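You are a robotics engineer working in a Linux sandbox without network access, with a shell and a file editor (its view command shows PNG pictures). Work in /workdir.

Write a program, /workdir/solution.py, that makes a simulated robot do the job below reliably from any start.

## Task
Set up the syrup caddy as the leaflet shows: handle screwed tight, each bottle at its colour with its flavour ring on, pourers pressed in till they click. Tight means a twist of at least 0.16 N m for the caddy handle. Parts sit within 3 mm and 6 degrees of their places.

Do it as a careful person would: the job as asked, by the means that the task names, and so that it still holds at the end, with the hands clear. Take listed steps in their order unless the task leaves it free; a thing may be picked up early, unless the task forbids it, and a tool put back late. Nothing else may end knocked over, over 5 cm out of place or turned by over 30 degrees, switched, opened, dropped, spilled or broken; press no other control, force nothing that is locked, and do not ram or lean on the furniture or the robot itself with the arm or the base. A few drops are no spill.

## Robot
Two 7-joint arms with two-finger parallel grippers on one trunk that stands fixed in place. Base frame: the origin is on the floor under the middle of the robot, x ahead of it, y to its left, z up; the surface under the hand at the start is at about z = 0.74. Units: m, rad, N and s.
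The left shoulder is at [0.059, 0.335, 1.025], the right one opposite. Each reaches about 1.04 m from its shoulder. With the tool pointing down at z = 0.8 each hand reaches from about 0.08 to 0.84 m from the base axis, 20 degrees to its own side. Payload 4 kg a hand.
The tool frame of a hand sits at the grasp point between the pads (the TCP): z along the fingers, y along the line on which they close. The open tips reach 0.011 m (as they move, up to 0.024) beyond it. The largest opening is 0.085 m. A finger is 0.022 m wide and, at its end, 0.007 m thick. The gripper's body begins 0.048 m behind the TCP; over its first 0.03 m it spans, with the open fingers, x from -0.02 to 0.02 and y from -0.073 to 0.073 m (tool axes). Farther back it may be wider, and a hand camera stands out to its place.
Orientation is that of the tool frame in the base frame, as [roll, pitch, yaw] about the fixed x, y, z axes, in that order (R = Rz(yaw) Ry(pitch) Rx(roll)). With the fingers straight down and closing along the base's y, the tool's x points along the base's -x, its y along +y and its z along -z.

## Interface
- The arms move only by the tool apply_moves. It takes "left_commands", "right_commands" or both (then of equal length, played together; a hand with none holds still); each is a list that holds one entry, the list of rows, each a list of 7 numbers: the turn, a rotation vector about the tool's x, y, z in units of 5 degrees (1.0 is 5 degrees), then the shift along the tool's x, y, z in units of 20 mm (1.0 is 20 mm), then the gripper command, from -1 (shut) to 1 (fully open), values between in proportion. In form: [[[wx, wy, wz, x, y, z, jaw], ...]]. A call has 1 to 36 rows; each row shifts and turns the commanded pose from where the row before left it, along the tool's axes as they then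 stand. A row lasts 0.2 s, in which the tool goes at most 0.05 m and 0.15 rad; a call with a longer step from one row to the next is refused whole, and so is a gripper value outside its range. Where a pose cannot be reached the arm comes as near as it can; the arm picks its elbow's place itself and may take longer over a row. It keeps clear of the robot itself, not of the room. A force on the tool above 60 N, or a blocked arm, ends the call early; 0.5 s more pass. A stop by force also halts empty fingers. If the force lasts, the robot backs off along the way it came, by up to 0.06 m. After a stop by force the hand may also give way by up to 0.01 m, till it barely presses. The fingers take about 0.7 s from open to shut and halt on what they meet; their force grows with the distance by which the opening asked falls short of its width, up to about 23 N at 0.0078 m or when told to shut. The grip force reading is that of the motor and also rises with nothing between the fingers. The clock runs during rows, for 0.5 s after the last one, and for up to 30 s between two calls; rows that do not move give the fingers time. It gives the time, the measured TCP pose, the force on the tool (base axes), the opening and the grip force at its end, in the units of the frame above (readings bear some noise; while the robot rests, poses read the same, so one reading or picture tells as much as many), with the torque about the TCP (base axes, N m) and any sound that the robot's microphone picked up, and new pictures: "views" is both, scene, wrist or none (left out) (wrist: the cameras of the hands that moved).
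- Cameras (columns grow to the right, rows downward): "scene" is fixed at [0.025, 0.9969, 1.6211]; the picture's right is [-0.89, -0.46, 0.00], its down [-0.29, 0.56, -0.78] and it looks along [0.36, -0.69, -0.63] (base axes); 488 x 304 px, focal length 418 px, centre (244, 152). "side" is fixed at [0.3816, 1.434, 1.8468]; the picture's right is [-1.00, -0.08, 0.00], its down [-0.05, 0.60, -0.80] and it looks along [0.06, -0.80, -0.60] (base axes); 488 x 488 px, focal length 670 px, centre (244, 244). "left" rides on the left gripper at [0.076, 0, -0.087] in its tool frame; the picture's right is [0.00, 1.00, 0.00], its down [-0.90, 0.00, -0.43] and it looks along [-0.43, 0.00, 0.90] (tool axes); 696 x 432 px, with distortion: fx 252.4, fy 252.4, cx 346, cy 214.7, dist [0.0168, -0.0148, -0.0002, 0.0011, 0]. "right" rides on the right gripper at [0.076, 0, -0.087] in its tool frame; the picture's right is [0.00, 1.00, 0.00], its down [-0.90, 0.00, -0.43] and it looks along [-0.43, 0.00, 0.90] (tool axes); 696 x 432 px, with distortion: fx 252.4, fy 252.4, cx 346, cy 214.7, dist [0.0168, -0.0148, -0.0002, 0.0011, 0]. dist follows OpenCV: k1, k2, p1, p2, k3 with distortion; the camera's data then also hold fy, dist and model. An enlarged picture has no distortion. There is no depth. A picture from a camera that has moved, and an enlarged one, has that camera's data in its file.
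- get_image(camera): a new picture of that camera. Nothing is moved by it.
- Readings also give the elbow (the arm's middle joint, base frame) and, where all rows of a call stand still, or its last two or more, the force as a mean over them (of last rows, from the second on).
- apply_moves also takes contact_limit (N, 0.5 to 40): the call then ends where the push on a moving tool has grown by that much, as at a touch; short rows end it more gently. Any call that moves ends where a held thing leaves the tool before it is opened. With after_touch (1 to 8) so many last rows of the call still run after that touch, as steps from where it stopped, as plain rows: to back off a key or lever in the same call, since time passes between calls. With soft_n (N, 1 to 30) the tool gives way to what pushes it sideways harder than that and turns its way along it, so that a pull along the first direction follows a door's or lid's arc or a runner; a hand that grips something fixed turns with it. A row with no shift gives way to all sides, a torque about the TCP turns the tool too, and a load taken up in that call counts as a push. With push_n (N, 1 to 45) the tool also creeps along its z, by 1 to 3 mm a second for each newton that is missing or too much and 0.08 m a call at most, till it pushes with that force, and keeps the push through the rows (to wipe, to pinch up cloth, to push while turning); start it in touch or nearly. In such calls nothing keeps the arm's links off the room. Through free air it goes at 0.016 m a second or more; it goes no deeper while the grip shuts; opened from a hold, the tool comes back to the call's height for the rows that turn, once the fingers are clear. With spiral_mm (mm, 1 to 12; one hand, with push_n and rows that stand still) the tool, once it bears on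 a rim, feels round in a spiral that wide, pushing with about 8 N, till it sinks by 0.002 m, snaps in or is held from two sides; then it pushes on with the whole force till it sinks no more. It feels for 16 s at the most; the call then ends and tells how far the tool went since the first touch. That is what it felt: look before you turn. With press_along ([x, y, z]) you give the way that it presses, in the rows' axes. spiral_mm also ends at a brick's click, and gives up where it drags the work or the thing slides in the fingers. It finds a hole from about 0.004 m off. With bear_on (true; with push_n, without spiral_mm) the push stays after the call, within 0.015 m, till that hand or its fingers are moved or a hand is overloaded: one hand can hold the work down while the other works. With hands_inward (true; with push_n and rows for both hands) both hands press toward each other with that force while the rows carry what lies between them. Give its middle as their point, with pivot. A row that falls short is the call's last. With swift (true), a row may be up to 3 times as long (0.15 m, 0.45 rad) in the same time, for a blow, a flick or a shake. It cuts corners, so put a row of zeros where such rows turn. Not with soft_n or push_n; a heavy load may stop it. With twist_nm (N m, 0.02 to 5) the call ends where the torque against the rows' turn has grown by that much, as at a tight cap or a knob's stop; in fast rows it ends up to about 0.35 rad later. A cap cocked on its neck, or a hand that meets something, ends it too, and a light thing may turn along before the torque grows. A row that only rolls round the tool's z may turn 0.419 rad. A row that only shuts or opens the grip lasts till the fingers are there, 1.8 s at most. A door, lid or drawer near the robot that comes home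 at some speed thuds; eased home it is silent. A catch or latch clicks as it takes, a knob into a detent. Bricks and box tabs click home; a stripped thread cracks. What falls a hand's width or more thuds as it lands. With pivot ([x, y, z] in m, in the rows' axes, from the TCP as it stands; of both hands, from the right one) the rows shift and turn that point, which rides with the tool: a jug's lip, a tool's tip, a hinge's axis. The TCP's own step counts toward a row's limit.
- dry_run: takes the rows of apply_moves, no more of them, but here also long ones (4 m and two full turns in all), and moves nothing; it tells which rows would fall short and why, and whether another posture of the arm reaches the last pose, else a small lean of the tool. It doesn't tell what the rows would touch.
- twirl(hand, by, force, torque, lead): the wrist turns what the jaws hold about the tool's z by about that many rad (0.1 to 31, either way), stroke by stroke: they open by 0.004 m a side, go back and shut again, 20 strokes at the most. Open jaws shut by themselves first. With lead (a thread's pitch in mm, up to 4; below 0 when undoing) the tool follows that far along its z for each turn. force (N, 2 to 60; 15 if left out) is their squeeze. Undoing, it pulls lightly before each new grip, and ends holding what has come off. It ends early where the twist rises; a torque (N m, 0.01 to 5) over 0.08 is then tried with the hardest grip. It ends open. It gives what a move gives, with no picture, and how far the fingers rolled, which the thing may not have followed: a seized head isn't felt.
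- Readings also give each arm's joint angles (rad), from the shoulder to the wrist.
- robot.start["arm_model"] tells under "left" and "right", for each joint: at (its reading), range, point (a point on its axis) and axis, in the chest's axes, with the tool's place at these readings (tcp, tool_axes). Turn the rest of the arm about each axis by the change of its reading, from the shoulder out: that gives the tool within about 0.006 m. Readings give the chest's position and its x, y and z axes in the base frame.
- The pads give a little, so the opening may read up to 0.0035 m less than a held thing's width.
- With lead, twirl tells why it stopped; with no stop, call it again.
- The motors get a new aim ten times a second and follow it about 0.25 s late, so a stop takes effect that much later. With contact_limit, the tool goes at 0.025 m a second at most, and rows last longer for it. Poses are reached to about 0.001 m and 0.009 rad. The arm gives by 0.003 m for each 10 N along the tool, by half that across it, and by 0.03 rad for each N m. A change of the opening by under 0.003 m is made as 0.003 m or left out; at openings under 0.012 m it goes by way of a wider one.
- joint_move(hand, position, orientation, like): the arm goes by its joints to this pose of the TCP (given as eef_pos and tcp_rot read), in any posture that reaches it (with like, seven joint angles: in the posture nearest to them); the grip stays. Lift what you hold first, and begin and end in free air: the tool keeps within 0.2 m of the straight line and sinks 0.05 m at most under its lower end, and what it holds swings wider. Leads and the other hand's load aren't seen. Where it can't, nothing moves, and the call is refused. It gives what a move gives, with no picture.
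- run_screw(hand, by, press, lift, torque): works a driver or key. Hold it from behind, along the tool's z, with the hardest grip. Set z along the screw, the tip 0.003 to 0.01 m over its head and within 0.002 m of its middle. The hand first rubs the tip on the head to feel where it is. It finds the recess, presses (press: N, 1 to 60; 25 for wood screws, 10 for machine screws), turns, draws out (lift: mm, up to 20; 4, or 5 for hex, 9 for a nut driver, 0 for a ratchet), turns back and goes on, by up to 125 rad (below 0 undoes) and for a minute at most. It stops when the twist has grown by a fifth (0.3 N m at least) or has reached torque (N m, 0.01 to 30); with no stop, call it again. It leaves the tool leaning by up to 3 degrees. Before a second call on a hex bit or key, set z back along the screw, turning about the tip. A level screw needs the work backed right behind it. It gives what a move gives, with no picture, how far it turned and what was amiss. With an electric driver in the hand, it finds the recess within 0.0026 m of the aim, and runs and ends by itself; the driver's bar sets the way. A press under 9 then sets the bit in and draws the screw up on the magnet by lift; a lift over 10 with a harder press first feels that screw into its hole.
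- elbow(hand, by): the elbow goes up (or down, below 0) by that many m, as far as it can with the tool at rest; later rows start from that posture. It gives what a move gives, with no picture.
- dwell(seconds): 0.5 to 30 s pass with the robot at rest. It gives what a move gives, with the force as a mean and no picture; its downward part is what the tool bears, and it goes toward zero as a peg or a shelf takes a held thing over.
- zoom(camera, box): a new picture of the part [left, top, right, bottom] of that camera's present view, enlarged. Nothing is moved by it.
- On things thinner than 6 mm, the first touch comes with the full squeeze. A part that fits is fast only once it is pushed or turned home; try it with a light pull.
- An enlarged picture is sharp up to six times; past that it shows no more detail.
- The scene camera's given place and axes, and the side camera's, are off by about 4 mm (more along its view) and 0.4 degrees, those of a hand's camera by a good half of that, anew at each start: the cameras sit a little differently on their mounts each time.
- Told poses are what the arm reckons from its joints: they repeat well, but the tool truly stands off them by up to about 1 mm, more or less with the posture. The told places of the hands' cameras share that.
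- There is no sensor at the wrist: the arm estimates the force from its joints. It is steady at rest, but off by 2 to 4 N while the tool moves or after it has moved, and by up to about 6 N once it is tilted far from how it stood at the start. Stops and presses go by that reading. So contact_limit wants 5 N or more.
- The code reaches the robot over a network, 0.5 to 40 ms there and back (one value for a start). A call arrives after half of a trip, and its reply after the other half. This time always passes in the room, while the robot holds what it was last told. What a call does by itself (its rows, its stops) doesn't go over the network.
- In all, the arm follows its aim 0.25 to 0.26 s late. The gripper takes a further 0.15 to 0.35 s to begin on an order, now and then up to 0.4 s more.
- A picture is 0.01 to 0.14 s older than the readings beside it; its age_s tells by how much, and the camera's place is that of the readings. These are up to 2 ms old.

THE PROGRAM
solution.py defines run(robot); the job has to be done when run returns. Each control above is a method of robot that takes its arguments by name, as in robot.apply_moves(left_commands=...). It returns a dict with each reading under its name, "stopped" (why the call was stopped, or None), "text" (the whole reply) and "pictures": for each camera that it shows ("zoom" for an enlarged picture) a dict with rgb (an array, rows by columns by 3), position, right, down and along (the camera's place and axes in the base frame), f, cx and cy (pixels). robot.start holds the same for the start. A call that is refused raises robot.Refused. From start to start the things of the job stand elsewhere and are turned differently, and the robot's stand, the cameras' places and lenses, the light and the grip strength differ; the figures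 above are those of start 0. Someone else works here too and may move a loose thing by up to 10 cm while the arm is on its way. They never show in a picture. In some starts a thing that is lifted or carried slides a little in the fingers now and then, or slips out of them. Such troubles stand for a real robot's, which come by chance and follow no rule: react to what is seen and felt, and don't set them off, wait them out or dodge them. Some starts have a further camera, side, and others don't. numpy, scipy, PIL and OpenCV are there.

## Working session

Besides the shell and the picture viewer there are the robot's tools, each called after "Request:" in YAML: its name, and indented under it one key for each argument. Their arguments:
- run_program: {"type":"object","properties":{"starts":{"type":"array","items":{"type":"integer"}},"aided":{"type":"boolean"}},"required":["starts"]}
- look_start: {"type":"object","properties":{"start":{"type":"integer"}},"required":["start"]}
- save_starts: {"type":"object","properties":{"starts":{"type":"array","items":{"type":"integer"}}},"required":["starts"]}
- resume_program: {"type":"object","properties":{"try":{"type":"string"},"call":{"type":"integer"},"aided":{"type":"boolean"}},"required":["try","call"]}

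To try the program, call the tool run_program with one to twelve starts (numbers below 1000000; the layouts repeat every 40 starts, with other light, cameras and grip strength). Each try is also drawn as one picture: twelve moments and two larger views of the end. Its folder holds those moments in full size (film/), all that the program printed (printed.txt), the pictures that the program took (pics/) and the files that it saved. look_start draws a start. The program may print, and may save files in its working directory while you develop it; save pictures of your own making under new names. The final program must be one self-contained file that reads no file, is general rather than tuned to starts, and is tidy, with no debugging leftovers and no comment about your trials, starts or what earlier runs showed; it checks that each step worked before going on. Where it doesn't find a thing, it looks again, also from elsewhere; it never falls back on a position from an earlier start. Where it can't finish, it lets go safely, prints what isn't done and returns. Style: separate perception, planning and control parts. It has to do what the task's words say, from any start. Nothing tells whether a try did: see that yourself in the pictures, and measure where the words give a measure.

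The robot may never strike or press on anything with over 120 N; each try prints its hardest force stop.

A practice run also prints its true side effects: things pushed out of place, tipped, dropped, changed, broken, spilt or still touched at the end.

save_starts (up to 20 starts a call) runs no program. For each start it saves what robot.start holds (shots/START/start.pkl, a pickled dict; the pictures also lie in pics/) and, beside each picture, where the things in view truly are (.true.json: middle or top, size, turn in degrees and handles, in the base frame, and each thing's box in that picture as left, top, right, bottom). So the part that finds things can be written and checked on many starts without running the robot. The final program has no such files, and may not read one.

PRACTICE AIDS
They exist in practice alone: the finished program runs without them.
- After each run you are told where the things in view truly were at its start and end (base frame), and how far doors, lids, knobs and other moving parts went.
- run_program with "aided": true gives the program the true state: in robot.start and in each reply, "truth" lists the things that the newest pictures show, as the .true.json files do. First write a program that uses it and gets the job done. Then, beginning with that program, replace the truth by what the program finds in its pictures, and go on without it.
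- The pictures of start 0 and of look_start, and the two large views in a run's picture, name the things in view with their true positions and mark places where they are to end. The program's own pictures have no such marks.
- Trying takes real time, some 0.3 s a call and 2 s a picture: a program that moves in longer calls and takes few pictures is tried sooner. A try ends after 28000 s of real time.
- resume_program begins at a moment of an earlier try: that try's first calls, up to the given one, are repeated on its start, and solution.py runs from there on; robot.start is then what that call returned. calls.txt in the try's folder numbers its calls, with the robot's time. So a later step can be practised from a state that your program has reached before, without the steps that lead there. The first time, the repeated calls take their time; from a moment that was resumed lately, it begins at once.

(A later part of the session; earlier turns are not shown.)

```bash
cd /workdir; cat src/22_scene.py src/30_arm.py src/31_space.py
```

```text
PARTS = {"handle": HANDLE,
         **{f"{flavour} ring": RINGS[flavour] for flavour in FLAVOURS},
         **{f"{flavour} bottle": BOTTLES[flavour] for flavour in FLAVOURS},
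         **{f"pourer {number}": POURER for number in (1, 2, 3, 4)}}
FIXTURES = {"bottle board": (BOTTLE_BOARD, (0.03, 0.28, 0.0)),
            "pourer board": (POURER_BOARD, (0.04, -0.27, 0.0)),
            "leaflet": (LEAFLET, (0.2, 0.0, 0.0))}
PAINT_HEIGHTS = {"handle": (0.154, 0.015), "ring": (0.01, 0.022, 0.034),
                 "bottle": (0.022, 0.04, 0.06), "pourer": (0.013, 0.024, 0.035)}
COMFORT = {"board": 0.003, "leaflet": 0.015}


@dataclass
class Socket:
    """Where a part is to sit, how deep it goes in, and the thing that takes it."""

    pose: np.ndarray
    depth: float = 0.0
    host: str = None
    keyed: bool = False


class Scene:
    """What is known of the table: the things by name, and the room about them."""

    def __init__(self):
        self.things, self.flavours, self.origin = {}, list(FLAVOURS), None
        self.room = [box((0.15, 1.3), (-1.0, 1.2), (0.6, TABLE_Z), "room")]

    def furnish(self, caddy):
        """Add the wall at the table's right end and the shelf over its back, with a margin."""
        self.things["caddy"], self.origin = caddy, caddy.pose[:3, 3]
        x, y, _ = self.origin
        self.room += [box((-0.5, 1.3), (y - 1.0, y - 0.66), (0.6, 2.0), "room"),
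                      box((x + 0.08, x + 0.6), (-1.0, 1.2), (1.34, 1.42), "room"),
                      box((x + 0.43, x + 0.6), (-1.0, 1.2), (0.6, 2.0), "room")]

    def obstacles(self, *without):
        """Solids, each with the gap that a hand should like to keep from it."""
        return [(solid, 0.003) for solid in self.room] + [
            (thing.solid, COMFORT.get(thing.model.kind, 0.01))
            for name, thing in self.things.items() if name not in without]

    def around(self, *without):
        return Solid.union([solid for solid, _ in self.obstacles(*without)])

    def on_caddy(self, name):
        x, y, z = place(inverse(self.things["caddy"].pose), self.things[name].pose[:3, 3])
        return name in PARTS and abs(x) < 0.03 and abs(y) < 0.126 and z > 0.012

    def update(self, name, thing):
        """Take in a new sight of a thing; what stands on the caddy goes along with it."""
        if name == "caddy":
            motion = thing.pose @ inverse(self.things[name].pose)
            if gap(thing.pose, self.things[name].pose)[0] > 0.003:
                for rider in [self.things[other] for other in self.things if self.on_caddy(other)]:
                    rider.pose = motion @ rider.pose
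        self.things[name] = thing

    def search_points(self, name, centre, reach):
        """The places at which a part's paint might show, apart from those that other things explain."""
        model = PARTS[name]
        points = lattice(reach, 0.005, PAINT_HEIGHTS[model.kind]) + (*centre[:2], TABLE_Z)
        points = points[(points[:, 0] > self.origin[0] - 0.34) & (points[:, 0] < self.origin[0] + 0.4)]
        for other, thing in self.things.items():
            alike = thing.solid.only(np.isin(thing.model.solid.paints, ("white", "label", model.tone)))
            if other != name and len(alike.paints):
                points = points[alike.distances(points).min(0) > 0.01]
        return points

    def socket(self, kind, flavour=None):
        """The place of the handle, or of one flavour's bottle, ring or pourer."""
        caddy = self.things["caddy"].pose
        if kind == "handle":
            return Socket(caddy @ frame(CUP_FLOOR * Z), STUD_TOP - CUP_FLOOR, "caddy")
        if kind == "bottle":
            cup = CUP_PLACES[self.flavours.index(flavour)]
            return Socket(caddy @ frame((0.0, cup, CUP_FLOOR)), CUP_RIM - CUP_FLOOR, "caddy")
        host = f"{flavour} bottle"
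        depth = BOTTLE_TOP - RING_SEAT if kind == "ring" else STEM
        mouth = np.r_[place(self.things[host].pose, BOTTLE_TOP * Z)[:2], TABLE_Z + CUP_FLOOR + BOTTLE_TOP]
        return Socket(frame(mouth - depth * Z, caddy[:3, :3]), depth, host, keyed=kind == "pourer")


# ======================================================================================
# Planning
# ======================================================================================

class Arm:
    """Kinematics of one arm, built from the robot's own description of it."""

    def __init__(self, model, chest):
        self.limits = np.array(model["range"])
        self.at = np.array(model["at"])
        self.points = place(chest, np.array(model["point"]))
        self.axes = unit(np.array(model["axis"])) @ chest[:3, :3].T
        self.tool = chest @ frame(model["tcp"], np.array(model["tool_axes"]).T)
        tool, points, axes = (part[0] for part in self.forward(np.zeros((1, 7))))
        self.signs = np.sign(axes[:, 1] + axes[:, 2])
        self.shoulder = np.r_[points[0, :2], points[1, 2]]
        self.lengths = np.diff([points[1, 2], points[3, 2], points[5, 2], tool[2, 3]])
        self.stretched_axes = tool[:3, :3]

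    def forward(self, joints):
        """Tool poses, joint points and joint axes for a batch of postures."""
        moved = np.broadcast_to(np.eye(4), (len(joints), 4, 4))
        points, axes = [], []
        for point, axis, angle in zip(self.points, self.axes, (joints - self.at).T):
            points.append(place(moved, point))
            axes.append(moved[:, :3, :3] @ axis)
            spin = about(axis, angle)
            moved = moved @ frame(point - spin @ point, spin)
        return moved @ self.tool, np.stack(points, 1), np.stack(axes, 1)

    def follow(self, joints, poses, steps=3):
        """The postures nearest to the given ones that reach the poses, and the miss in m."""
        for _ in range(steps):
            tool, points, axes = self.forward(joints)
            twist = turn_vector(poses[:, :3, :3] @ np.swapaxes(tool[:, :3, :3], 1, 2))
            error = np.c_[poses[:, :3, 3] - tool[:, :3, 3], twist]
            jacobian = np.concatenate([np.cross(axes, tool[:, None, :3, 3] - points), axes], 2)
            normal = np.swapaxes(jacobian, 1, 2) @ jacobian + 1e-4 * np.eye(6)
            joints = joints + np.clip(jacobian @ np.linalg.solve(normal, error[..., None]), -0.4, 0.4)[..., 0]
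        return joints, np.linalg.norm(poses[:, :3, 3] - self.forward(joints)[0][:, :3, 3], axis=1)

    def solve(self, poses, swivel, flipped):
        """Postures with the elbow swung out of its highest place and the wrist either way."""
        upper, lower, hand = self.lengths
        line = poses[:, :3, 3] - hand * poses[:, :3, 2] - self.shoulder
        span = np.clip(np.linalg.norm(line, axis=1, keepdims=True), 0.2, upper + lower - 1e-3)
        line = unit(line)
        up = unit(Z - line * line[:, 2:])
        along = (upper**2 - lower**2 + span**2) / (2 * span)
        out = np.cos(swivel)[:, None] * up + np.sin(swivel)[:, None] * np.cross(line, up)
        elbow = along * line + np.sqrt(upper**2 - along**2) * out
        angles, axes = [], np.eye(3)
        for link in (unit(elbow), unit(span * line - elbow), poses[:, :3, 2]):
            local = (link[:, None] @ axes)[:, 0]
            angles += [heading_of(local), np.arccos(np.clip(local[:, 2], -1, 1))]
            axes = axes @ about(Z, angles[-2]) @ about(Y, angles[-1])
        rest = np.swapaxes(axes, 1, 2) @ poses[:, :3, :3] @ self.stretched_axes.T
        joints = np.stack(angles + [heading_of(rest[:, :, 0])], 1)
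        back = np.abs(joints[:, 0]) > rad(115)
        joints[back] = joints[back] * [1, -1, 1, 1, 1, 1, 1] + [np.pi, 0, np.pi, 0, 0, 0, 0]
        joints[flipped] = joints[flipped] * [1, 1, 1, 1, 1, -1, 1] + [0, 0, 0, 0, np.pi, 0, np.pi]
        return self.follow(wrapped(joints * self.signs), poses)

    def room(self, joints):
        """How far the postures stay from the nearest joint limit."""
        return np.minimum(joints - self.limits[:, 0], self.limits[:, 1] - joints).min(-1)


    def links(self, joints):
        """Balls that cover the upper arm and the forearm."""
        points = self.forward(joints)[1]
        steps = np.linspace(0, 1, 8)[:, None]
        centres = [points[:, i, None] + steps * (points[:, i + 2, None] - points[:, i, None]) for i in (1, 3)]
        return balls_at(np.concatenate(centres, 1)[:, 2:], 0.062)

    def solid(self, joints):
        """The whole arm as an obstacle to the other one."""
        tool, points, _ = (part[0] for part in self.forward(joints[None]))
        line = [self.shoulder - 0.3 * Z, points[1], points[3], points[5], tool[:3, 3]]
        return Solid.union([rod(a, b, 0.07, "room") for a, b in zip(line, line[1:])])


FREE_AIR = 0.02
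STRETCH = (0.30, 0.728)


def balls_at(points, radius=0.0):
    points = np.asarray(points, float)
    return np.concatenate([points, np.full(points.shape[:-1] + (1,), radius)], -1)


def carried(poses, balls):
    """The balls of a shape at each of the tool's poses."""
    radii = np.broadcast_to(balls[:, 3:], (len(poses), len(balls), 1))
    return np.concatenate([place(poses, balls[:, :3]), radii], -1)


@functools.lru_cache
def empty_hand(opening, closing=0.0):
    """Balls that cover the hand, its camera and wrist, and what the tips gain in closing by so much."""
    gripper = Solid.union(gripper_blocks(opening))
    pads = gripper.at(frame((tip_depth(opening - closing) - tip_depth(opening)) * Z))
    bulk = Solid.union([cone(-0.14, -0.078, 0.0425, "hand"),
                        box((-0.058, -0.03), (-0.02, 0.02), (-0.117, -0.08), "hand"),
                        box((0.03, 0.1), (-0.022, 0.022), (-0.12, -0.08), "hand"),
                        box((0.03, 0.088), (-0.045, 0.045), (-0.175, -0.142), "hand")])
    return np.r_[balls_at(gripper.only(gripper.paints == "black").surface(0.008)),
                 balls_at(pads.only(pads.styles == "full").surface(0.012)),
                 balls_at(gripper.only(gripper.paints == "hand").surface(0.016), 0.001),
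                 balls_at(bulk.surface(0.022), 0.005),
                 balls_at(np.arange(-0.14, -0.33, -0.03)[:, None] * Z, 0.054)]


def laden_hand(width, model, in_hand):
    return np.r_[empty_hand(width), balls_at(place(in_hand, model.hull))]


class Space:
    """Where one arm may go among obstacles, each given with the gap that it likes to be kept."""

    def __init__(self, arm, obstacles):
        self.arm = arm
        self.solids, self.comfort = [o[0] for o in obstacles], np.array([o[1] for o in obstacles])

    def gaps(self, balls, cap=FREE_AIR + 0.005):
        return np.stack([solid.least_gaps(balls, cap) for solid in self.solids], -1)

    def crowding(self, gaps):
        """A cost for passing near things, endless for touching them."""
        return np.where(gaps.min(-1) < 0.0004, np.inf, 2 * (ramp(gaps / self.comfort, 1, 0) ** 2).sum(-1))

    def within_reach(self, poses):
        wrists = poses[:, :3, 3] - self.arm.lengths[2] * poses[:, :3, 2]
        spans = np.linalg.norm(wrists - self.arm.shoulder, axis=1)
        return (spans > STRETCH[0]) & (spans < STRETCH[1])

    def strain(self, joints, miss):
        """A cost for postures near joint limits, singular ones and obstacles."""
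        room, gaps = self.arm.room(joints), self.gaps(self.arm.links(joints), 0.04).min(1)
        cost = (ramp(room, 0.5, 0.1) ** 2 + ramp(np.abs(joints[:, 5]), 0.5, 0.15) ** 2 + ramp(gaps, 0.04, 0.01) ** 2
                + 0.5 * ramp(np.abs(joints[:, 4]), 1.3, 2.6))
        return np.where((miss < 0.001) & (room > 0.1) & (gaps > 0.01), cost, np.inf)

    def postures(self, poses, near):
        """For each pose, the easiest posture and its cost."""
        swivels = np.tile(rad([0, -15, 15, -30, 30, -50, 50]), 2)
        every, flipped = np.tile(swivels, len(poses)), np.tile(np.arange(14) > 6, len(poses))
        joints, miss = self.arm.solve(np.repeat(poses, 14, 0), every, flipped)
        cost = (self.strain(joints, miss) + 0.8 * every**2 + 0.12 * np.abs(joints - near).max(1)).reshape(-1, 14)
        return joints.reshape(-1, 14, 7)[np.arange(len(poses)), cost.argmin(1)], cost.min(1)

    def appraise(self, poses, rise, shape, near):
        """Costs of working at the poses, and the postures at the given rise above them."""
        costs, joints = np.full(len(poses), np.inf), np.zeros((len(poses), 7))
        above = shifted(poses, rise * Z)
        left = np.flatnonzero(self.within_reach(poses) & self.within_reach(above))
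        if len(left):
            gaps = [self.gaps(carried(shifted(poses[left], h * Z), shape), self.comfort.max())
                    for h in np.linspace(0, rise, 3 if rise else 1)]
            costs[left] = self.crowding(np.min(gaps, 0))
            left = np.flatnonzero(np.isfinite(costs))
        if len(left):
            joints[left], strain = self.postures(above[left], near)
            lower = self.strain(*self.arm.follow(joints[left], poses[left]))
            costs[left] += np.maximum(strain, lower)
        return costs, joints

    def corridor(self, pose, joints, shape):
        """The best straight way from a pose into free air: its end's pose and posture, or None."""
        start = self.gaps(carried(pose[None], shape))[0]
        if start.min() >= FREE_AIR:
            return pose, joints
        ways = np.array([Z] + [about(Z, bearing) @ about(Y, slope) @ Z for slope in rad([25, 50, 80])
                               for bearing in rad(np.arange(0, 360, 45))])
        costs, best = 0.3 * (1 - ways[:, 2]), (np.inf, None)
        for length in (0.008, 0.016, 0.028, 0.04, 0.055, 0.07, 0.09, 0.11, 0.13, 0.15, 0.18):
            left = np.flatnonzero(costs + 3 * length < best[0])
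            if not len(left):
                break
            poses = shifted(pose, length * ways[left])
            gaps = self.gaps(carried(poses, shape))
            costs[left] += 0.5 * self.crowding(np.where(gaps >= start - 0.0002, np.maximum(gaps, 0.001), gaps))
            ends, miss = self.arm.follow(np.tile(joints, (len(left), 1)), poses, 5)
            costs[left[(miss > 0.001) | (self.arm.room(ends) < 0.06) | ~self.within_reach(poses)]] = np.inf
            totals = np.where(gaps.min(1) >= FREE_AIR, costs[left] + 3 * length, np.inf)
            if totals.min() < best[0]:
                best = totals.min(), (poses[totals.argmin()], ends[totals.argmin()])
        return best[1]

    def _passable(self, start, end, shape, upright, margin, extra):
        steps = np.linspace(0, 1, 3 + int(np.abs(end - start).max() / 0.04))[:, None]
        joints = start + steps * (end - start)
        tools = self.arm.forward(joints)[0]
        path = tools[:, :3, 3]
        stray = np.linalg.norm(path - path[0] - steps * (path[-1] - path[0]), axis=1).max()
        if stray > 0.16 or path[:, 2].min() < min(path[0, 2], path[-1, 2]) - 0.04:
            return False
        if upright is not None:
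            tilts = tilt_of(tools @ upright)
            if tilts.max() > max(tilts[0], tilts[-1]) + rad(25):
                return False
        away = np.minimum(*(np.linalg.norm(path - path[i], axis=1) for i in (0, -1)))
        needed = margin + extra * ramp(away, 0.02, 0.1)
        return ((self.gaps(self.arm.links(joints), 0.04).min(1) > 0.005).all()
                and (self.gaps(carried(tools, shape), 0.04).min(1) > needed).all())

    def _detours(self, joints):
        """Postures near one, with the tool higher up or nearer to the shoulder."""
        tool = self.arm.forward(joints[None])[0][0]
        inward = unit((self.arm.shoulder - tool[:3, 3]) * (1, 1, 0))
        moves = np.array([up * Z + back * way for up, back, way in (
            (0.04, 0.0, X), (0.09, 0.0, X), (0.05, 0.04, inward), (0.12, 0.08, inward), (0.2, 0.1, inward),
            (0.02, 0.1, -X), (0.06, 0.2, -X), (0.02, 0.18, inward), (0.15, 0.2, inward))])
        moved, miss = self.arm.follow(np.tile(joints, (len(moves), 1)), shifted(tool, moves), 6)
        return list(moved[(miss < 0.002) & (self.arm.room(moved) > 0.1)])

    def route(self, start, goal, shape, home, upright=None):
        """Postures to pass through by straight joint moves, the goal last, or None."""
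        middle = (start + goal) / 2
        nodes = [start, goal, middle, home, np.r_[home[:6], start[6]], np.r_[home[:6], goal[6]]]
        nodes = np.array(nodes + [posture for base in (start, goal, middle, home) for posture in self._detours(base)])
        room = self.gaps(carried(self.arm.forward(nodes)[0], shape), 0.04).min(1)
        margin = min(0.014, room[:2].min() - 0.003)
        for extra in (0.012, 0.0):
            useful = (room > margin + extra) | (np.arange(len(nodes)) < 2)
            path = shortest_path(nodes[useful], lambda a, b: self._passable(a, b, shape, upright, margin, extra))
            if path is not None:
                return path
        return None


def shortest_path(nodes, passable):
    """The nodes that lead from the first to the second; links are only tested when they are wanted."""
    steps = np.abs(nodes[:, None] - nodes)
    lengths, checked = steps.max(-1) + 0.1 * steps.sum(-1) + 0.4, set()
    while True:
        distances, before = dijkstra(lengths, indices=0, return_predecessors=True)
        if np.isinf(distances[1]):
            return None
        path = [1]
        while path[0] != 0:
            path.insert(0, before[path[0]])
        for link in zip(path, path[1:]):
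            if link not in checked and not passable(*nodes[list(link)]):
                lengths[link] = lengths[link[::-1]] = np.inf
                break
            checked.add(link)
        else:
            return nodes[path[1:]]
```

```bash
cd /workdir; cat src/32_plan.py src/40_hand.py
```

```text
SPINS = rad(np.arange(0, 360, 10))
JAW_PLAY = 0.012
HOVER = 0.014
CAMERA = np.array([0.076, 0.0, -0.087])


@dataclass(frozen=True)
class Grip:
    """A way to hold a part: where on its axis, how far the finger tips pass that point, at what leans."""

    height: float
    width: float
    bite: float
    leans: tuple
    cost: float = 0.0
    for_mounting: bool = True

    def grasps(self, spins, lean=0.0, share=1.0):
        """Tool poses in the part's frame."""
        axes = about(Z, spins) @ about(Y, rad(lean)) @ DOWN
        return frame(self.height * Z, axes) @ frame((share * self.bite - tip_depth(self.width)) * Z)

    @property
    def open_shape(self):
        return empty_hand(self.width + JAW_PLAY, JAW_PLAY)


GRIPS = {"handle": [Grip(0.143, 0.031, 0.012, (0, 10, 20, 45, 60, 75, 90, 105))],
         "bottle": [Grip(0.104, 0.0246, 0.011, (0, 10, 20, 30, 40)),
                    Grip(0.056, 0.044, 0.010, (45, 60, 75, 90, 105, 120), for_mounting=False)],
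         "ring": [Grip(0.009, 0.041, 0.006, (0, 10, 20, 30, 45, 60, 75, 90))],
         "pourer": [Grip(0.022, 0.0296, 0.008, (0, 10, 20, 30, 45, 60, 75, 90, 105, 120, 135))]}


@dataclass
class Visit:
    """The way in to a working pose: from free air to a point above it, then straight down."""

    side: str
    grip: Grip
    pose: np.ndarray
    rise: float
    outer: np.ndarray
    joints: np.ndarray


def awkwardness(poses):
    """A cost for a tool that leans, or whose fingers do not close level."""
    lean, skew = np.pi - tilt_of(poses), np.abs(np.pi / 2 - np.arccos(np.clip(poses[:, 2, 1], -1, 1)))
    return np.where((lean < rad(100)) & (skew < rad(35)), 0.9 * lean + 0.5 * lean**2 + 2 * skew, np.inf)


class Choices:
    """The tool poses at which one arm could take or leave a part, with their costs."""

    def __init__(self, planner, side, name, thing, grip, grasps, rise, near, laden_first):
        self.side, self.grip, self.rise, self.poses = side, grip, rise, thing.pose @ grasps
        self.empty = planner.space(side, name, extra=[(thing.solid, 0.004)]), grip.open_shape
        self.laden = planner.space(side, name), laden_hand(grip.width, thing.model, inverse(grasps[0]))
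        self.passes = [self.laden, self.empty] if laden_first else [self.empty, self.laden]
        self.costs, self.joints, self.found = awkwardness(self.poses), np.zeros((len(grasps), 7)), {}
        left = np.isfinite(self.costs)
        costs, self.joints[left] = self.empty[0].appraise(self.poses[left], rise, grip.open_shape, near)
        self.costs[left] += costs + planner.whim(len(costs))

    def visit(self, index):
        """The way in to one of the poses, if there is a way in and a way out."""
        if index not in self.found:
            inner = shifted(self.poses[index], self.rise * Z)
            ways = [space.corridor(inner, self.joints[index], shape) for space, shape in self.passes]
            self.found[index] = all(ways) and Visit(self.side, self.grip, self.poses[index], self.rise, *ways[0])
        if not self.found[index]:
            self.costs[index] = np.inf
        return self.found[index]

    def best(self):
        while np.isfinite(self.costs.min()):
            if self.visit(self.costs.argmin()):
                return self.visit(self.costs.argmin())
        return None


class Planner:
    """Chooses hands, grasps, postures and viewpoints for the scene as it is known."""

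    def __init__(self, arms, scene):
        self.arms, self.scene, self.homes = arms, scene, {}
        self.variety, self.random = 0.0, np.random.default_rng(0)
        for side, arm in arms.items():
            pose = frame((0.37, 1.15 * arm.shoulder[1], 1.05), DOWN)
            self.homes[side] = np.r_[arm.solve(pose[None], np.zeros(1), np.zeros(1, bool))[0][0, :6], 1.5]
        self.parked = {side: arm.solid(self.homes[side]) for side, arm in arms.items()}

    def whim(self, count):
        """Extra costs that make a renewed try differ from the one that failed."""
        return self.variety * self.random.random(count)

    def space(self, side, *without, extra=(), other=None):
        other = other or next(solid for key, solid in self.parked.items() if key != side)
        return Space(self.arms[side], self.scene.obstacles(*without) + [(other, 0.02), *extra])

    def viewpoint(self, point, distance, bearing, tilt, hands, ignore=None, apart_from=None):
        """The side, tool pose and posture for a clear look at a point from about the given way.

        The hands come as side: (joints, opening, cost of using it).
        """
        grid = np.meshgrid(np.arange(-105, 106, 15), [12, 25, 38, 52], [-60, -30, 0, 30, 60])
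        bearings, tilts, rolls = (rad(values.ravel()) for values in grid)
        axes = about(Z, bearings) @ about(Y, -tilts) @ about(Z, rolls) @ about(Y, rad(12)) @ DOWN
        sights = axes @ about(Y, rad(-12))[:, 2]
        poses = frame(point - distance * sights - axes @ CAMERA, axes)
        wanted = about(Z, bearing) @ about(Y, -tilt) @ -Z
        costs = 2 * np.arccos(np.clip(sights @ wanted, -1, 1)) + 0.3 * np.abs(rolls)
        if apart_from is not None:
            costs += 2 * ramp(sights @ unit(point - apart_from), np.cos(rad(40)), 1.0)
        if ignore:
            around = self.scene.around(ignore)
            for target in point + 0.012 * np.array([X, -X, Y, -Y, Z]):
                costs += 0.5 * (around.first_hits(target, -sights)[0] < distance)
        best = (np.inf, None)
        for side, (joints, opening, extra) in sorted(hands.items(), key=lambda item: item[1][2]):
            space = self.space(side)
            left = np.flatnonzero((costs + extra < best[0]) & space.within_reach(poses))
            left = left[np.argsort(costs[left])][:48]
            if len(left):
                postures, strain = space.postures(poses[left], joints)
                clear = space.gaps(carried(poses[left], empty_hand(opening)), 0.04).min(1) > 0.035
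                totals = np.where(clear, costs[left] + strain + extra + self.whim(len(left)), np.inf)
                if totals.min() < best[0]:
                    best = totals.min(), (side, poses[left[totals.argmin()]], postures[totals.argmin()])
        return best[1]

    def _styles(self, thing, sockets):
        """Each way to hold a part for each socket, with the least that it can cost."""
        spins = SPINS + heading_of(thing.pose[2, :2])
        for grip, socket, share in itertools.product(GRIPS[thing.model.kind], sockets, (1.0, 0.6, 0.25)):
            for lean in {sign * lean for lean in grip.leans for sign in (-1, 1)}:
                grasps = grip.grasps(spins, lean, share)
                own = grip.cost + 1.2 * (1 - share) + self.whim(1)[0]
                least = own + awkwardness(thing.pose @ grasps).min() + awkwardness(socket.pose @ grasps).min()
                if np.isfinite(least) and (grip.for_mounting or socket.host is None):
                    yield least, own, grip, grasps, socket

    def pick_rise(self, thing, grip):
        top = place(thing.pose, thing.model.hull)[:, 2].max()
        return max(0.035, top - place(thing.pose, grip.height * Z)[2] + 0.025)

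    def transfer(self, name, sockets, limit=np.inf):
        """The best visit for picking a part up so that it can go to one of the sockets, and that socket."""
        thing, best, picks = self.scene.things[name], (limit, None), {}
        for least, own, grip, grasps, socket in sorted(self._styles(thing, sockets), key=lambda style: style[0]):
            if least + 0.5 > best[0]:
                break
            for side, home in self.homes.items():
                key = side, grasps.tobytes()
                if key not in picks:
                    picks[key] = Choices(self, side, name, thing, grip, grasps, self.pick_rise(thing, grip), home, False)
                pick = picks[key]
                if own + pick.costs.min() + awkwardness(socket.pose @ grasps).min() >= best[0]:
                    continue
                put = Choices(self, side, name, Thing(thing.model, socket.pose), grip, grasps,
                              socket.depth + HOVER, home, True)
                extra = own + 0.12 * np.abs(pick.joints[:, None] - put.joints).max(-1)
                extra += socket.keyed * 1.5 * (1 - np.eye(len(SPINS)))
                while (table := extra + pick.costs[:, None] + put.costs).min() < best[0]:
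                    i, k = np.unravel_index(table.argmin(), table.shape)
                    if pick.visit(i) and put.visit(k):
                        best = table[i, k], (pick.visit(i), socket)
        return best[1]

    def placing(self, side, load, socket, near):
        """The best visit for putting a held part into a socket."""
        grasps = frame(axes=about(Z, SPINS)) @ inverse(load.in_hand)
        put = Choices(self, side, load.name, Thing(load.model, socket.pose), load.grip, grasps,
                      socket.depth + HOVER, near, True)
        put.costs[1:] += 1.5 * socket.keyed
        return put.best()

    def free_spots(self, name, near, lying):
        """A few sockets on the bare table in front, where a part can wait for a better grasp."""
        model, caddy = PARTS[name], self.scene.things["caddy"].pose[:3, 3]
        points = lattice((0.12, 0.42), 0.03) + (0.47, caddy[1], TABLE_Z + 0.01)
        things = Solid.union([thing.solid for other, thing in self.scene.things.items() if other != name])
        room = things.distances(points).min(0) - model.radius * lying
        points = points[(room > 0.045) & (points[:, 0] > self.scene.origin[0] - 0.25)]
        costs = (np.abs(points[:, 1] - (near[1] + caddy[1]) / 2) + np.abs(points[:, 0] - 0.47)
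                 - 2 * np.minimum(things.distances(points).min(0), 0.1) + 0.1 * self.whim(len(points)))
        sockets = []
        while len(sockets) < 3 and np.isfinite(costs.min(initial=np.inf)):
            spot = points[costs.argmin()]
            costs[np.linalg.norm(points - spot, axis=1) < 0.1] = np.inf
            axes = about(Y, -np.pi / 2 * lying)
            above = -((model.hull - model.middle) @ axes[2]).min()
            sockets.append(Socket(frame(np.r_[spot[:2], TABLE_Z + above] - axes @ model.middle, axes)))
        return sockets

    def twisting(self, name, angle):
        """The best visit for turning a mounted part about its axis from above, and how far it can turn."""
        thing, best = self.scene.things[name], (np.inf, None)
        grip = GRIPS[thing.model.kind][0]
        upright = Thing(thing.model, frame(thing.pose[:3, 3], swing_to(thing.pose[:3, 2], Z) @ thing.pose[:3, :3]))
        steps = int(np.ceil(abs(angle) / SPINS[1]))
        for (side, home), lean in itertools.product(self.homes.items(), (0, -10, 10) if angle else (0,)):
            choices = Choices(self, side, name, upright, grip, grip.grasps(SPINS, lean), 0.03, home, False)
            choices.passes = [choices.empty]
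            runs = np.arange(len(SPINS))[:, None] + int(np.sign(angle)) * np.arange(steps + 1)
            arm = self.arms[side]
            roll = np.eye(7)[6] * SPINS[1] * np.sign(arm.forward(home[None])[2][0, 6, 2])
            for index in np.flatnonzero(np.isfinite(choices.costs)):
                costs = np.maximum.accumulate(choices.costs[runs[index] % len(SPINS)])
                costs[arm.room(choices.joints[index] + np.outer(runs[index] - index, roll)) < 0.25] = np.inf
                costs[:-1] += 3 + 0.3 * np.arange(steps, 0, -1)
                costs[0] = np.inf if steps else costs[0]
                if costs.min() < best[0] and choices.visit(index):
                    reach = np.sign(angle) * min(abs(angle), costs.argmin() * SPINS[1])
                    best = costs.min(), (choices.visit(index), reach)
        return best[1]


# ======================================================================================
# Control
# ======================================================================================

SIDES = ("left", "right")
FULL_OPENING = 0.085
WIDE_BOX = [128, 0, 568, 273]
PADS_BOX = [190, 230, 510, 428]


class Trouble(Exception):
    """A step did not go as planned."""


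class Missing(Trouble):
    """A part is nowhere to be seen."""


@dataclass
class Load:
    """A part in the fingers, and its pose in the tool frame."""

    name: str
    model: Model
    grip: Grip
    in_hand: np.ndarray


class Hand:
    """One arm with its gripper and its camera, as the robot's controls offer them."""

    def __init__(self, robot, readings, side):
        self.robot, self.readings, self.side = robot, readings, side
        self.opening, self.load = FULL_OPENING, None
        picture = robot.start["pictures"][side]
        self.gains, self.mount = [white_balance(picture["rgb"])], np.eye(4)
        self.lens = picture["f"], np.array([picture["cx"], picture["cy"]]), np.array(picture["rgb"].shape[1::-1])
        self.camera = inverse(self.pose) @ View(picture, np.ones(3)).pose

    @property
    def pose(self):
        axes = Rotation.from_euler("xyz", self.readings[f"{self.side}_tcp_rot"]).as_matrix()
        return frame(self.readings[f"{self.side}_eef_pos"], axes)

    @property
    def joints(self):
        return np.array(self.readings[f"{self.side}_joint angles"])

    @property
    def width(self):
        return self.readings[f"{self.side}_grip_width"]

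    @property
    def shape(self):
        if self.load:
            return laden_hand(self.load.grip.width, self.load.model, self.load.in_hand)
        return empty_hand(round(self.width, 3))

    def _call(self, control, **arguments):
        try:
            reply = getattr(self.robot, control)(**arguments)
        except self.robot.Refused as refusal:
            raise Trouble(f"{control} was refused: {refusal}") from None
        self.readings.update(reply)
        return reply

    def _play(self, rows, **options):
        jaw = float(np.clip(2 * self.opening / FULL_OPENING - 1, -1, 1))
        commands = [[[float(value) for value in row] + [jaw] for row in rows]]
        return self._call("apply_moves", **{f"{self.side}_commands": commands}, **options)

    def _rows(self, target, step, swing):
        start = self.pose
        spin, shift = turn_vector(start[:3, :3].T @ target[:3, :3]), target[:3, 3] - start[:3, 3]
        count = int(np.clip(np.ceil(max(np.linalg.norm(shift) / step, np.linalg.norm(spin) / swing)), 1, 36))
        return [np.r_[spin / count / rad(5), shift / count / 0.02 @ start[:3, :3] @ turn(spin * i / count)]
                for i in range(count)]

    def travel(self, pose, joints):
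        reply = self._call("joint_move", hand=self.side, position=pose[:3, 3].tolist(), like=joints.tolist(),
                           orientation=Rotation.from_matrix(pose[:3, :3]).as_euler("xyz").tolist())
        if reply["stopped"] or gap(self.pose, pose)[0] > 0.01:
            raise Trouble(f"the arm did not arrive: {reply['stopped']}")

    def push(self, target, step, limit=None):
        """Go straight toward a pose until the force has grown by the limit."""
        return self._play(self._rows(target, step, 0.1), **({"contact_limit": limit} if limit else {}))

    def slide(self, target, step=0.02, limit=None, tolerance=0.002):
        """Go straight to a pose, which must be reached."""
        for _ in range(4):
            distance, angle = gap(self.pose, target)
            if distance < tolerance and angle < 0.006 + 10 * tolerance:
                return
            self.push(target, step, limit)
        if gap(self.pose, target)[0] > tolerance + 0.002:
            raise Trouble("the hand was held up on its way")

    def set_opening(self, opening):
        self.opening = opening
        self._play([np.zeros(6)])
        if opening and abs(self.width - opening) > 0.004:
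            self._play([np.zeros(6)] * 3)

    def feel_for_hole(self, force):
        """Bear down and feel round in a spiral till the held part sinks in."""
        return self._play([np.zeros(6)] * 5, push_n=force, spiral_mm=4, press_along=(-self.pose[2, :3]).tolist())

    def run_down(self, torque):
        return self._call("twirl", hand=self.side, by=30, force=15, torque=torque, lead=1.0)

    def twist(self, torque):
        """Roll on about the tool's axis, bearing down, till the torque has grown by so much."""
        return self._play([0.3 * np.eye(6)[2]] * 30, push_n=15, twist_nm=torque)

    def picture(self, box):
        return self._call("zoom", camera=self.side, box=[int(edge) for edge in box])["pictures"]["zoom"]

    def view_of(self, picture):
        """A view from a picture that was taken in the hand's present pose."""
        fingers = Solid.union(gripper_blocks(self.width)).at(self.pose)
        return View(picture, np.median(self.gains, axis=0), self.mount, fingers)

    def wide_view(self):
        picture = self.picture(WIDE_BOX)
        self.gains.append(white_balance(picture["rgb"]))
        return self.view_of(picture)

    def close_view(self, points, margin):
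        """An enlarged view that holds the points and a margin about them."""
        focal, centre, size = self.lens
        local = place(inverse(self.pose @ self.camera), points)
        depth = np.maximum(local[:, 2:], 0.03)
        pixels, border = centre + focal * local[:, :2] / depth, focal * margin / depth
        low, high = np.clip((pixels - border).min(0), 0, size), np.clip((pixels + border).max(0), 0, size)
        half = size / 2 * np.clip(((high - low) / size).max(), 1 / 6, 0.98)
        middle = np.clip((low + high) / 2, half, size - half)
        return self.view_of(self.picture(np.r_[middle - half, middle + half]))

    def calibrate(self):
        """Find how the camera sits on the hand from a picture of the open pads."""
        self.set_opening(FULL_OPENING)
        self.mount = np.eye(4)
        self.mount = camera_mount(self.view_of(self.picture(PADS_BOX)), self.pose)


class Mover:
    """Moves the arms about the scene on planned ways, one at a time."""

    def __init__(self, hands, planner):
        self.hands, self.planner = hands, planner

    def other(self, hand):
        return next(other for other in self.hands.values() if other is not hand)

    def space(self, hand):
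        other = self.other(hand)
        return self.planner.space(hand.side, other=self.planner.arms[other.side].solid(other.joints))

    def is_parked(self, hand):
        return np.abs(hand.joints - self.planner.homes[hand.side]).max() < 0.15

    def withdraw(self, hand):
        """Come out from among the things into free air."""
        way = self.space(hand).corridor(hand.pose, hand.joints, hand.shape)
        hand.slide(way[0] if way else shifted(hand.pose, 0.05 * Z))

    def _route(self, hand, pose, joints):
        if np.abs(hand.joints - joints).max() < 0.01:
            return
        self.withdraw(hand)
        upright = hand.load.in_hand if hand.load and hand.load.model.kind == "bottle" else None
        route = self.space(hand).route(hand.joints, joints, hand.shape, self.planner.homes[hand.side], upright)
        if route is None:
            raise Trouble("no free way was found for the arm")
        poses = self.planner.arms[hand.side].forward(route)[0]
        for waypoint, posture in zip([*poses[:-1], pose], route):
            hand.travel(waypoint, posture)

    def park(self, hand):
        home = self.planner.homes[hand.side]
        if not self.is_parked(hand):
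            self._route(hand, self.planner.arms[hand.side].forward(home[None])[0][0], home)

    def go(self, hand, pose, joints):
        self.park(self.other(hand))
        self._route(hand, pose, joints)
```

```bash
cd /workdir; cat src/41_scout.py src/50_job.py
```

```text
SEEN = {"caddy": 0.3, "board": 0.2, "leaflet": 0.3, "handle": 0.38, "ring": 0.45, "bottle": 0.36, "pourer": 0.4}
SURE = {"handle": 0.5, "ring": 0.55, "bottle": 0.5, "pourer": 0.55}
SURVEY = [(-0.05, 0.10, 10, 15), (0.12, 0.16, 25, 28), (0.12, 0.32, -20, 28), (-0.05, 0.32, -30, 18)]


def is_seen(thing):
    return thing.match >= SEEN[thing.model.kind]


class Scout:
    """Takes the hands' cameras to where they are needed, and keeps the scene up to date."""

    def __init__(self, hands, scene, planner, mover):
        self.hands, self.scene, self.planner, self.mover = hands, scene, planner, mover
        self.surveys = 0

    def _aim(self, point, distance, bearing, tilt, **options):
        """Bring a free hand's camera to bear on a point; the hand that is out already is preferred."""
        free = {side: (hand.joints, round(hand.width, 3), 0.8 * self.mover.is_parked(hand))
                for side, hand in self.hands.items() if not hand.load and side in options.get("sides", SIDES)}
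        options.pop("sides", None)
        for scale in (1.0, 1.25, 1.5):
            found = self.planner.viewpoint(point, scale * distance, rad(bearing), rad(tilt), free, **options)
            if found:
                self.mover.go(self.hands[found[0]], *found[1:])
                return self.hands[found[0]]
        raise Trouble("no viewpoint was found")

    def _survey(self):
        """Wide views of the whole table; each survey looks from somewhat other ways."""
        views, swing = [], (0, 30, -30)[self.surveys % 3]
        for side, sign in zip(SIDES, (1, -1)):
            aims = SURVEY + [(-0.2, 0.42, -40, 15), (-0.2, 0.12, 0, 12)] * (self.surveys > 0)
            for x, y, bearing, tilt in aims if not self.hands[side].load else ():
                point = self.scene.origin + (x, sign * y, 0.03)
                with contextlib.suppress(Trouble):
                    views.append(self._aim(point, 0.38, sign * (bearing + swing), tilt, sides=[side]).wide_view())
        self.surveys += 1
        return views

    def _find_caddy(self, start_views):
        views = start_views
        for x, y in ((0.55, 0.15), (0.55, -0.15), (0.65, 0.0), (0.45, 0.0)):
            caddy = find_fixture(CADDY, views[-2:], (0.58, 0.03), (0.2, 0.3), 0.008)
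            if is_seen(caddy):
                return caddy
            views = views + [self._aim(np.array([x, y, TABLE_Z]), 0.42, 0, 15).wide_view()]
        raise Trouble("the caddy was not found")

    def _check_fixtures(self, views):
        """Find again those of the large things that the views show to be gone from their places."""
        for name, thing in list(self.scene.things.items()):
            near = [view for view in views if view.sees_past_hand(place(thing.pose, thing.model.skin)).mean() > 0.6]
            if name not in PARTS and near:
                found = followed(thing, near, self.scene.around(name))
                if not is_seen(found):
                    found = find_fixture(thing.model, near, thing.pose[:3, 3], 0.12, 0.008,
                                         heading_of(thing.pose[:3, 0]))
                if is_seen(found):
                    self.scene.update(name, found)

    def _leads(self, name, views, centre, reach, wanted=1):
        """The likely poses of a part, best first."""
        model = POURER_BODY if PARTS[name] is POURER else PARTS[name]
        points = self.scene.search_points(name, centre, reach)
        leads = find_parts(model, views, points, self.scene.around(name), wanted)
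        return [Thing(PARTS[name], lead.pose, lead.match) for lead in leads if lead.match > 0.15]

    def take_stock(self, start_views):
        """Find everything on the table, and have a closer look at what is not plain."""
        self.scene.furnish(self._find_caddy(start_views))
        views = start_views + self._survey()
        self._check_fixtures(views[2:])
        for name, (model, offset) in FIXTURES.items():
            self.scene.things[name] = find_fixture(model, views[2:], self.scene.origin + offset, (0.08, 0.1), 0.01)
        self.scene.flavours = label_order(self.scene.things["caddy"], views[2:])
        for name in PARTS:
            if name not in self.scene.things:
                alike = [other for other in PARTS if PARTS[other] is PARTS[name]]
                leads = self._leads(name, views, self.scene.origin, (0.4, 0.6), len(alike))
                self.scene.things.update(zip(alike, leads))
        for name in sorted(PARTS, key=lambda name: (PARTS[name].kind != "bottle", "pourer" in name)):
            if name not in self.scene.things or self.scene.things[name].match < SURE[PARTS[name].kind]:
                with contextlib.suppress(Trouble):
                    self.locate(name, views)

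    def inspect(self, name):
        """Look closely at a part from two sides; it is forgotten if it is not there."""
        believed, views = self.scene.things[name], []
        points = place(believed.pose, believed.model.hull)
        middle = points.mean(0)
        for bearing in (35, -35):
            hand = self._aim(middle, 0.21 + believed.model.radius / 2, bearing, 36, ignore=name,
                             apart_from=views[0].eye if views else None)
            views.append(hand.close_view(points, 0.03))
        around = self.scene.around(name)
        model = POURER_BODY if believed.model is POURER else believed.model
        found = followed(Thing(model, believed.pose), views, around)
        if found.match < SURE[model.kind] + 0.08:
            found = best_of([found, find_at(model, views, believed.middle, around, 0.024)])
        if not is_seen(found):
            del self.scene.things[name]
            return False
        found = with_spout(found, views, around) if model is POURER_BODY else found
        self.scene.update(name, levelled(found, views, around))
        return True

    def _pursue(self, name, views, centre, reach):
        """Follow up the leads to a part that the views give."""
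        for lead in self._leads(name, views, centre, reach)[:3]:
            self.scene.things[name] = lead
            if self.inspect(name):
                return True
        return False

    def look_round(self, point):
        views = [self._aim(point, 0.36, bearing, 22).wide_view() for bearing in (-40, 40)]
        self._check_fixtures(views)
        return views

    def locate(self, name, views=None):
        """A part's true pose: looked for where it was, then near there, then all over the table."""
        last = self.scene.things.get(name)
        if last and self.inspect(name) or views and self._pursue(name, views, self.scene.origin, (0.4, 0.6)):
            return self.scene.things[name]
        spot = last and np.r_[last.middle[:2], TABLE_Z + 0.03]
        if last and self._pursue(name, self.look_round(spot), spot, 0.17):
            return self.scene.things[name]
        for _ in range(2):
            views = self._survey()
            self._check_fixtures(views)
            if self._pursue(name, views, self.scene.origin, (0.4, 0.65)):
                return self.scene.things[name]
        raise Missing(f"the {name} was not found")


TRIES = 6
PLACE_TOLERANCE, TILT_TOLERANCE, SPOUT_TOLERANCE = 0.0028, rad(5), rad(2.5)
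TOUCH, PRESS = 7, 26
RUN_DOWN_TORQUE, TIGHT_TORQUE = 0.12, 0.32


def is_seated(thing, socket):
    offset = thing.pose[:3, 3] - socket.pose[:3, 3]
    return (np.linalg.norm(offset[:2]) < PLACE_TOLERANCE + 0.001 and abs(offset[2]) < 0.004
            and tilt_of(thing.pose) < TILT_TOLERANCE)


def seating_pose(tool, in_hand, socket):
    """The tool pose, near the given one, that puts a held part on its socket's seat."""
    axes = (tool @ in_hand)[:3, :3]
    axes = swing_to(axes[:, 2], socket.pose[:3, 2]) @ axes
    if socket.keyed and abs(heading_of(socket.pose[:3, :3].T @ axes[:, 0])) < rad(8):
        axes = socket.pose[:3, :3]
    return frame(socket.pose[:3, 3], axes) @ inverse(in_hand)


class Handler:
    """Picks parts up and puts them down, looking and feeling at each stage."""

    def __init__(self, hands, scene, planner, mover, scout):
        self.hands, self.scene, self.planner, self.mover, self.scout = hands, scene, planner, mover, scout

    def check_hold(self, hand):
        """A part that has left the fingers is noted as lying under them."""
        load = hand.load
        if hand.width < load.grip.width - 0.008:
            below = np.r_[place(hand.pose @ load.in_hand, load.model.middle)[:2], TABLE_Z]
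            self.scene.things[load.name], hand.load = Thing(load.model, frame(below)), None
            raise Trouble(f"the {load.name} slipped out of the fingers")

    def take_hold(self, name, visit):
        """Go to a part, see that it is still there, and shut the fingers on it."""
        hand, believed = self.hands[visit.side], self.scene.things[name]
        self.mover.withdraw(hand)
        hand.set_opening(visit.grip.width + JAW_PLAY)
        self.mover.go(hand, visit.outer, visit.joints)
        hand.slide(shifted(visit.pose, visit.rise * Z), limit=TOUCH + 2)
        view = hand.close_view(place(believed.pose, believed.model.hull), 0.012)
        found = followed(believed, [view], self.scene.around(name))
        if found.match < 0.8 * SEEN[found.model.kind]:
            raise Trouble(f"the {name} is no longer where it was")
        self.scene.update(name, found)
        grasp_point = visit.grip.height * Z
        pose = shifted(visit.pose, place(found.pose, grasp_point) - place(believed.pose, grasp_point))
        hand.slide(shifted(pose, visit.rise * Z), tolerance=0.001)
        hand.slide(pose, 0.005, TOUCH, tolerance=0.0006)
        hand.set_opening(0.0)
        if not -0.0065 < hand.width - visit.grip.width < 0.003:
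            hand.set_opening(visit.grip.width + JAW_PLAY)
            raise Trouble(f"the fingers missed the {name}")
        return hand

    def pick(self, name, visit):
        hand = self.take_hold(name, visit)
        thing = self.scene.things.pop(name)
        in_hand = inverse(hand.pose) @ thing.pose
        held_at = place(in_hand, visit.grip.height * Z) * (1, 0, 1)
        axes = swing_to(in_hand[:3, 2], unit(in_hand[:3, 2] * (1, 0, 1))) @ in_hand[:3, :3]
        hand.load = Load(name, thing.model, visit.grip, frame(held_at - visit.grip.height * axes[:, 2], axes))
        hand.slide(shifted(hand.pose, visit.rise * Z), 0.01)
        self.check_hold(hand)
        return hand

    def let_go(self, hand, rise):
        """Open the fingers, leave the part where it is and rise from it."""
        load = hand.load
        self.scene.things[load.name] = Thing(load.model, hand.pose @ load.in_hand)
        hand.load = None
        hand.set_opening(load.grip.width + JAW_PLAY)
        hand.slide(shifted(hand.pose, rise * Z), 0.01)

    def _sight(self, hand, socket):
        """Measure how the part lies in the fingers and where the thing that takes it stands."""
        load, host = hand.load, socket.host and self.scene.things[socket.host]
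        self.check_hold(hand)
        points = place(hand.pose @ load.in_hand, load.model.hull)
        mouth = socket.pose[:3, 3] + socket.depth * Z
        around_mouth = mouth + lattice(0.05 if socket.host == "caddy" else 0.02, 0.01, (0.0, -0.03))
        view = hand.close_view(np.r_[points, around_mouth] if host else points, 0.008)
        in_hand, match = fit_held(load.model, load.in_hand, hand.pose, view, self.scene.around())
        if match > 0.6 * SEEN[load.model.kind]:
            load.in_hand = in_hand
        if host:
            around = Solid.union([self.scene.around(socket.host), load.model.solid.at(hand.pose @ load.in_hand)])
            found = followed(host, [view], around)
            if found.match < 0.7 * SEEN[host.model.kind]:
                return False
            self.scene.update(socket.host, found)
        return True

    def _lower(self, hand, seated, force=TOUCH):
        """Go down till the part bears on something, and tell how far it then is above its seat."""
        for _ in range(3):
            start = hand.pose[2, 3]
            hand.push(shifted(hand.pose, (seated[2, 3] - 0.006 - start) * Z), 0.002, force)
            if hand.pose[2, 3] - seated[2, 3] < 0.004 or start - hand.pose[2, 3] < 0.001:
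                break
        self.check_hold(hand)
        return hand.pose[2, 3] - seated[2, 3]

    def _insert(self, hand, socket):
        """Line the part up over its socket and lower it onto the seat, feeling for the hole if need be."""
        seated = seating_pose(hand.pose, hand.load.in_hand, socket)
        hand.slide(shifted(seated, (socket.depth + 0.005) * Z), 0.005, TOUCH, tolerance=0.0003)
        left = self._lower(hand, seated)
        if socket.host and left > 0.6 * socket.depth:
            hand.feel_for_hole(9)
            left = self._lower(hand, seated)
        return left < 0.0045 or not socket.host

    def put(self, hand, find_socket):
        """Carry the held part to a socket and seat it there; the fingers stay shut."""
        for _ in range(3):
            socket = find_socket()
            visit = self.planner.placing(hand.side, hand.load, socket, hand.joints)
            if not visit:
                raise Trouble(f"no way was found to put the {hand.load.name} in its place")
            self.mover.go(hand, visit.outer, visit.joints)
            for tries in range(4):
                if not self._sight(hand, socket):
                    break
                socket = find_socket()
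                seated = seating_pose(visit.pose, hand.load.in_hand, socket)
                if gap(seated, visit.pose)[0] > 0.015:
                    break
                if tries and self._insert(hand, socket):
                    return visit
                hand.slide(shifted(seated, visit.rise * Z), 0.01, None if tries else TOUCH + 2, tolerance=0.001)
            else:
                raise Trouble(f"the {hand.load.name} would not go in")
            self.mover.withdraw(hand)
            if socket.host:
                self.scout.look_round(self.scene.things["caddy"].pose[:3, 3])
        raise Trouble(f"the place of the {hand.load.name} was not seen")

    def press(self, hand):
        """Press the held part down firmly, and tell whether it clicked."""
        reply = hand.push(shifted(hand.pose, -0.014 * Z), 0.0007, PRESS)
        return "snap" in reply["text"] or "click" in reply["text"]

    def set_down(self, hand):
        """Leave the held part safely on the bare table."""
        name = hand.load.name
        for lying in sorted((False, True), key=lambda lying: lying != (hand.load.model.kind in ("handle", "pourer"))):
            for socket in self.planner.free_spots(name, hand.pose[:3, 3], lying):
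                if hand.load and self.planner.placing(hand.side, hand.load, socket, hand.joints):
                    with contextlib.suppress(Trouble):
                        return self.let_go(hand, self.put(hand, lambda: socket).rise + 0.02)
        if hand.load:
            hand.push(shifted(hand.pose, (TABLE_Z - hand.pose[2, 3]) * Z), 0.01, TOUCH)
            self.let_go(hand, 0.05)


class Job:
    """The leaflet's steps in their order, each checked and tried again where it failed."""

    def __init__(self, robot):
        readings, start = dict(robot.start), robot.start
        chest = frame(start["chest position"], np.array(start["chest axes"]).T)
        self.hands = {side: Hand(robot, readings, side) for side in SIDES}
        self.scene = Scene()
        self.planner = Planner({side: Arm(start["arm_model"][side], chest) for side in SIDES}, self.scene)
        self.mover = Mover(self.hands, self.planner)
        self.scout = Scout(self.hands, self.scene, self.planner, self.mover)
        self.handler = Handler(self.hands, self.scene, self.planner, self.mover, self.scout)
        self.start_pictures = start["pictures"]
        self.tight, self.clicked, self.pourers, self.done = False, set(), {}, set()

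    def steps(self):
        order = [self.scene.flavours[cup] for cup in (1, 2, 0, 3)]
        return [("handle", None)] + [(kind, flavour) for kind in ("bottle", "ring", "pourer") for flavour in order]

    def do(self):
        for hand in self.hands.values():
            hand.calibrate()
        self.scout.take_stock([hand.view_of(self.start_pictures[side]) for side, hand in self.hands.items()])
        for kind, flavour in self.steps():
            if kind in ("handle", "bottle") or ("bottle", flavour) in self.done:
                self._persist(kind, flavour)

    def _persist(self, kind, flavour):
        failures = 0
        for _ in range(2 * TRIES):
            self.planner.variety = 0.4 * failures
            try:
                if self._advance(kind, flavour):
                    self.done.add((kind, flavour))
                    break
            except Trouble as trouble:
                print(f"{flavour or 'caddy'} {kind}: {trouble}")
                failures += TRIES if isinstance(trouble, Missing) else 1
                self.make_safe()
                if failures >= TRIES:
                    break
        self.planner.variety = 0.0

    def _name(self, kind, flavour):
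        if kind != "pourer":
            return f"{flavour} {kind}" if flavour else kind
        if flavour not in self.pourers:
            free = [name for name in PARTS if PARTS[name] is POURER and name not in self.pourers.values()]
            self.pourers[flavour] = min(free, key=lambda name: (
                (tilt_of(self.scene.things[name].pose) > rad(20), self.scene.things[name].pose[0, 3])
                if name in self.scene.things else (2, 0.0)))
        return self.pourers[flavour]

    def _advance(self, kind, flavour):
        """Look at a part and do the next thing that it needs; true once it needs nothing."""
        name = self._name(kind, flavour)
        thing = self.scout.locate(name)
        socket = self.scene.socket(kind, flavour)
        if not is_seated(thing, socket):
            self._bring(name, lambda: self.scene.socket(kind, flavour))
        elif kind == "handle" and not self.tight:
            self._screw_tight()
        elif kind == "pourer":
            angle = wrapped(heading_of(socket.pose[:3, 0]) - heading_of(thing.pose[:3, 0]))
            if name in self.clicked and abs(angle) < SPOUT_TOLERANCE:
                return True
            self._finish_pourer(name, angle)
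        else:
            return True
        return False

    def _bring(self, name, find_socket):
        """Take a part to its socket, or else to a spot from which that can be done."""
        thing = self.scene.things[name]
        self.clicked.discard(name)
        plan = self.planner.transfer(name, [find_socket()])
        for lying in (True,) if thing.model.kind in ("handle", "pourer") else (False, True):
            plan = plan or self.planner.transfer(name, self.planner.free_spots(name, thing.middle, lying))
        if not plan:
            raise Trouble(f"no grasp was found for the {name}")
        visit, socket = plan
        hand = self.handler.pick(name, visit)
        visit = self.handler.put(hand, find_socket if socket.host else lambda: socket)
        if socket.keyed and self.handler.press(hand):
            self.clicked.add(name)
        self.handler.let_go(hand, visit.rise)

    def _take_from_above(self, name, angle):
        plan = self.planner.twisting(name, angle)
        if not plan:
            raise Trouble(f"the {name} cannot be reached from above")
        return self.handler.take_hold(name, plan[0]), *plan

    def _screw_tight(self):
        hand, visit, _ = self._take_from_above("handle", 0.0)
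        for _ in range(4):
            if hand.run_down(RUN_DOWN_TORQUE)["stopped"]:
                break
        hand.set_opening(0.0)
        self.tight = "torque" in (hand.twist(TIGHT_TORQUE)["stopped"] or "")
        hand.set_opening(visit.grip.width + JAW_PLAY)
        hand.slide(shifted(hand.pose, 0.04 * Z), 0.01)

    def _finish_pourer(self, name, angle):
        """Turn the spout toward the labels, and press the pourer in if it has not clicked."""
        hand, visit, angle = self._take_from_above(name, angle)
        axis = frame(self.scene.things[name].pose[:3, 3])
        for part in np.diff(np.linspace(0, angle, 2 + int(abs(angle) / 0.5))):
            motion = axis @ frame(axes=about(Z, part)) @ inverse(axis)
            hand.slide(motion @ hand.pose)
            self.scene.things[name].pose = motion @ self.scene.things[name].pose
        if name not in self.clicked:
            self.handler.press(hand)
            self.clicked.add(name)
        hand.set_opening(visit.grip.width + JAW_PLAY)
        hand.slide(shifted(hand.pose, visit.rise * Z), 0.01)

    def make_safe(self):
        """Put down what is held, open the fingers and bring the hands into free air."""
        for hand in self.hands.values():
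            with contextlib.suppress(Trouble):
                if hand.load:
                    self.handler.check_hold(hand)
                    self.handler.set_down(hand)
            with contextlib.suppress(Trouble):
                if not hand.load and hand.opening == 0:
                    hand.set_opening(min(hand.width + JAW_PLAY, FULL_OPENING))
                self.mover.withdraw(hand)

    def finish(self):
        self.make_safe()
        for hand in self.hands.values():
            with contextlib.suppress(Trouble):
                self.mover.park(hand)
        undone = [f"{flavour or 'caddy'} {kind}" for kind, flavour in self.steps() if (kind, flavour) not in self.done]
        print("Not done: " + ", ".join(undone) if undone else "The caddy is set up.")


def run(robot):
    job = Job(robot)
    try:
        job.do()
    except Trouble as trouble:
        print(trouble)
    finally:
        job.finish()
```

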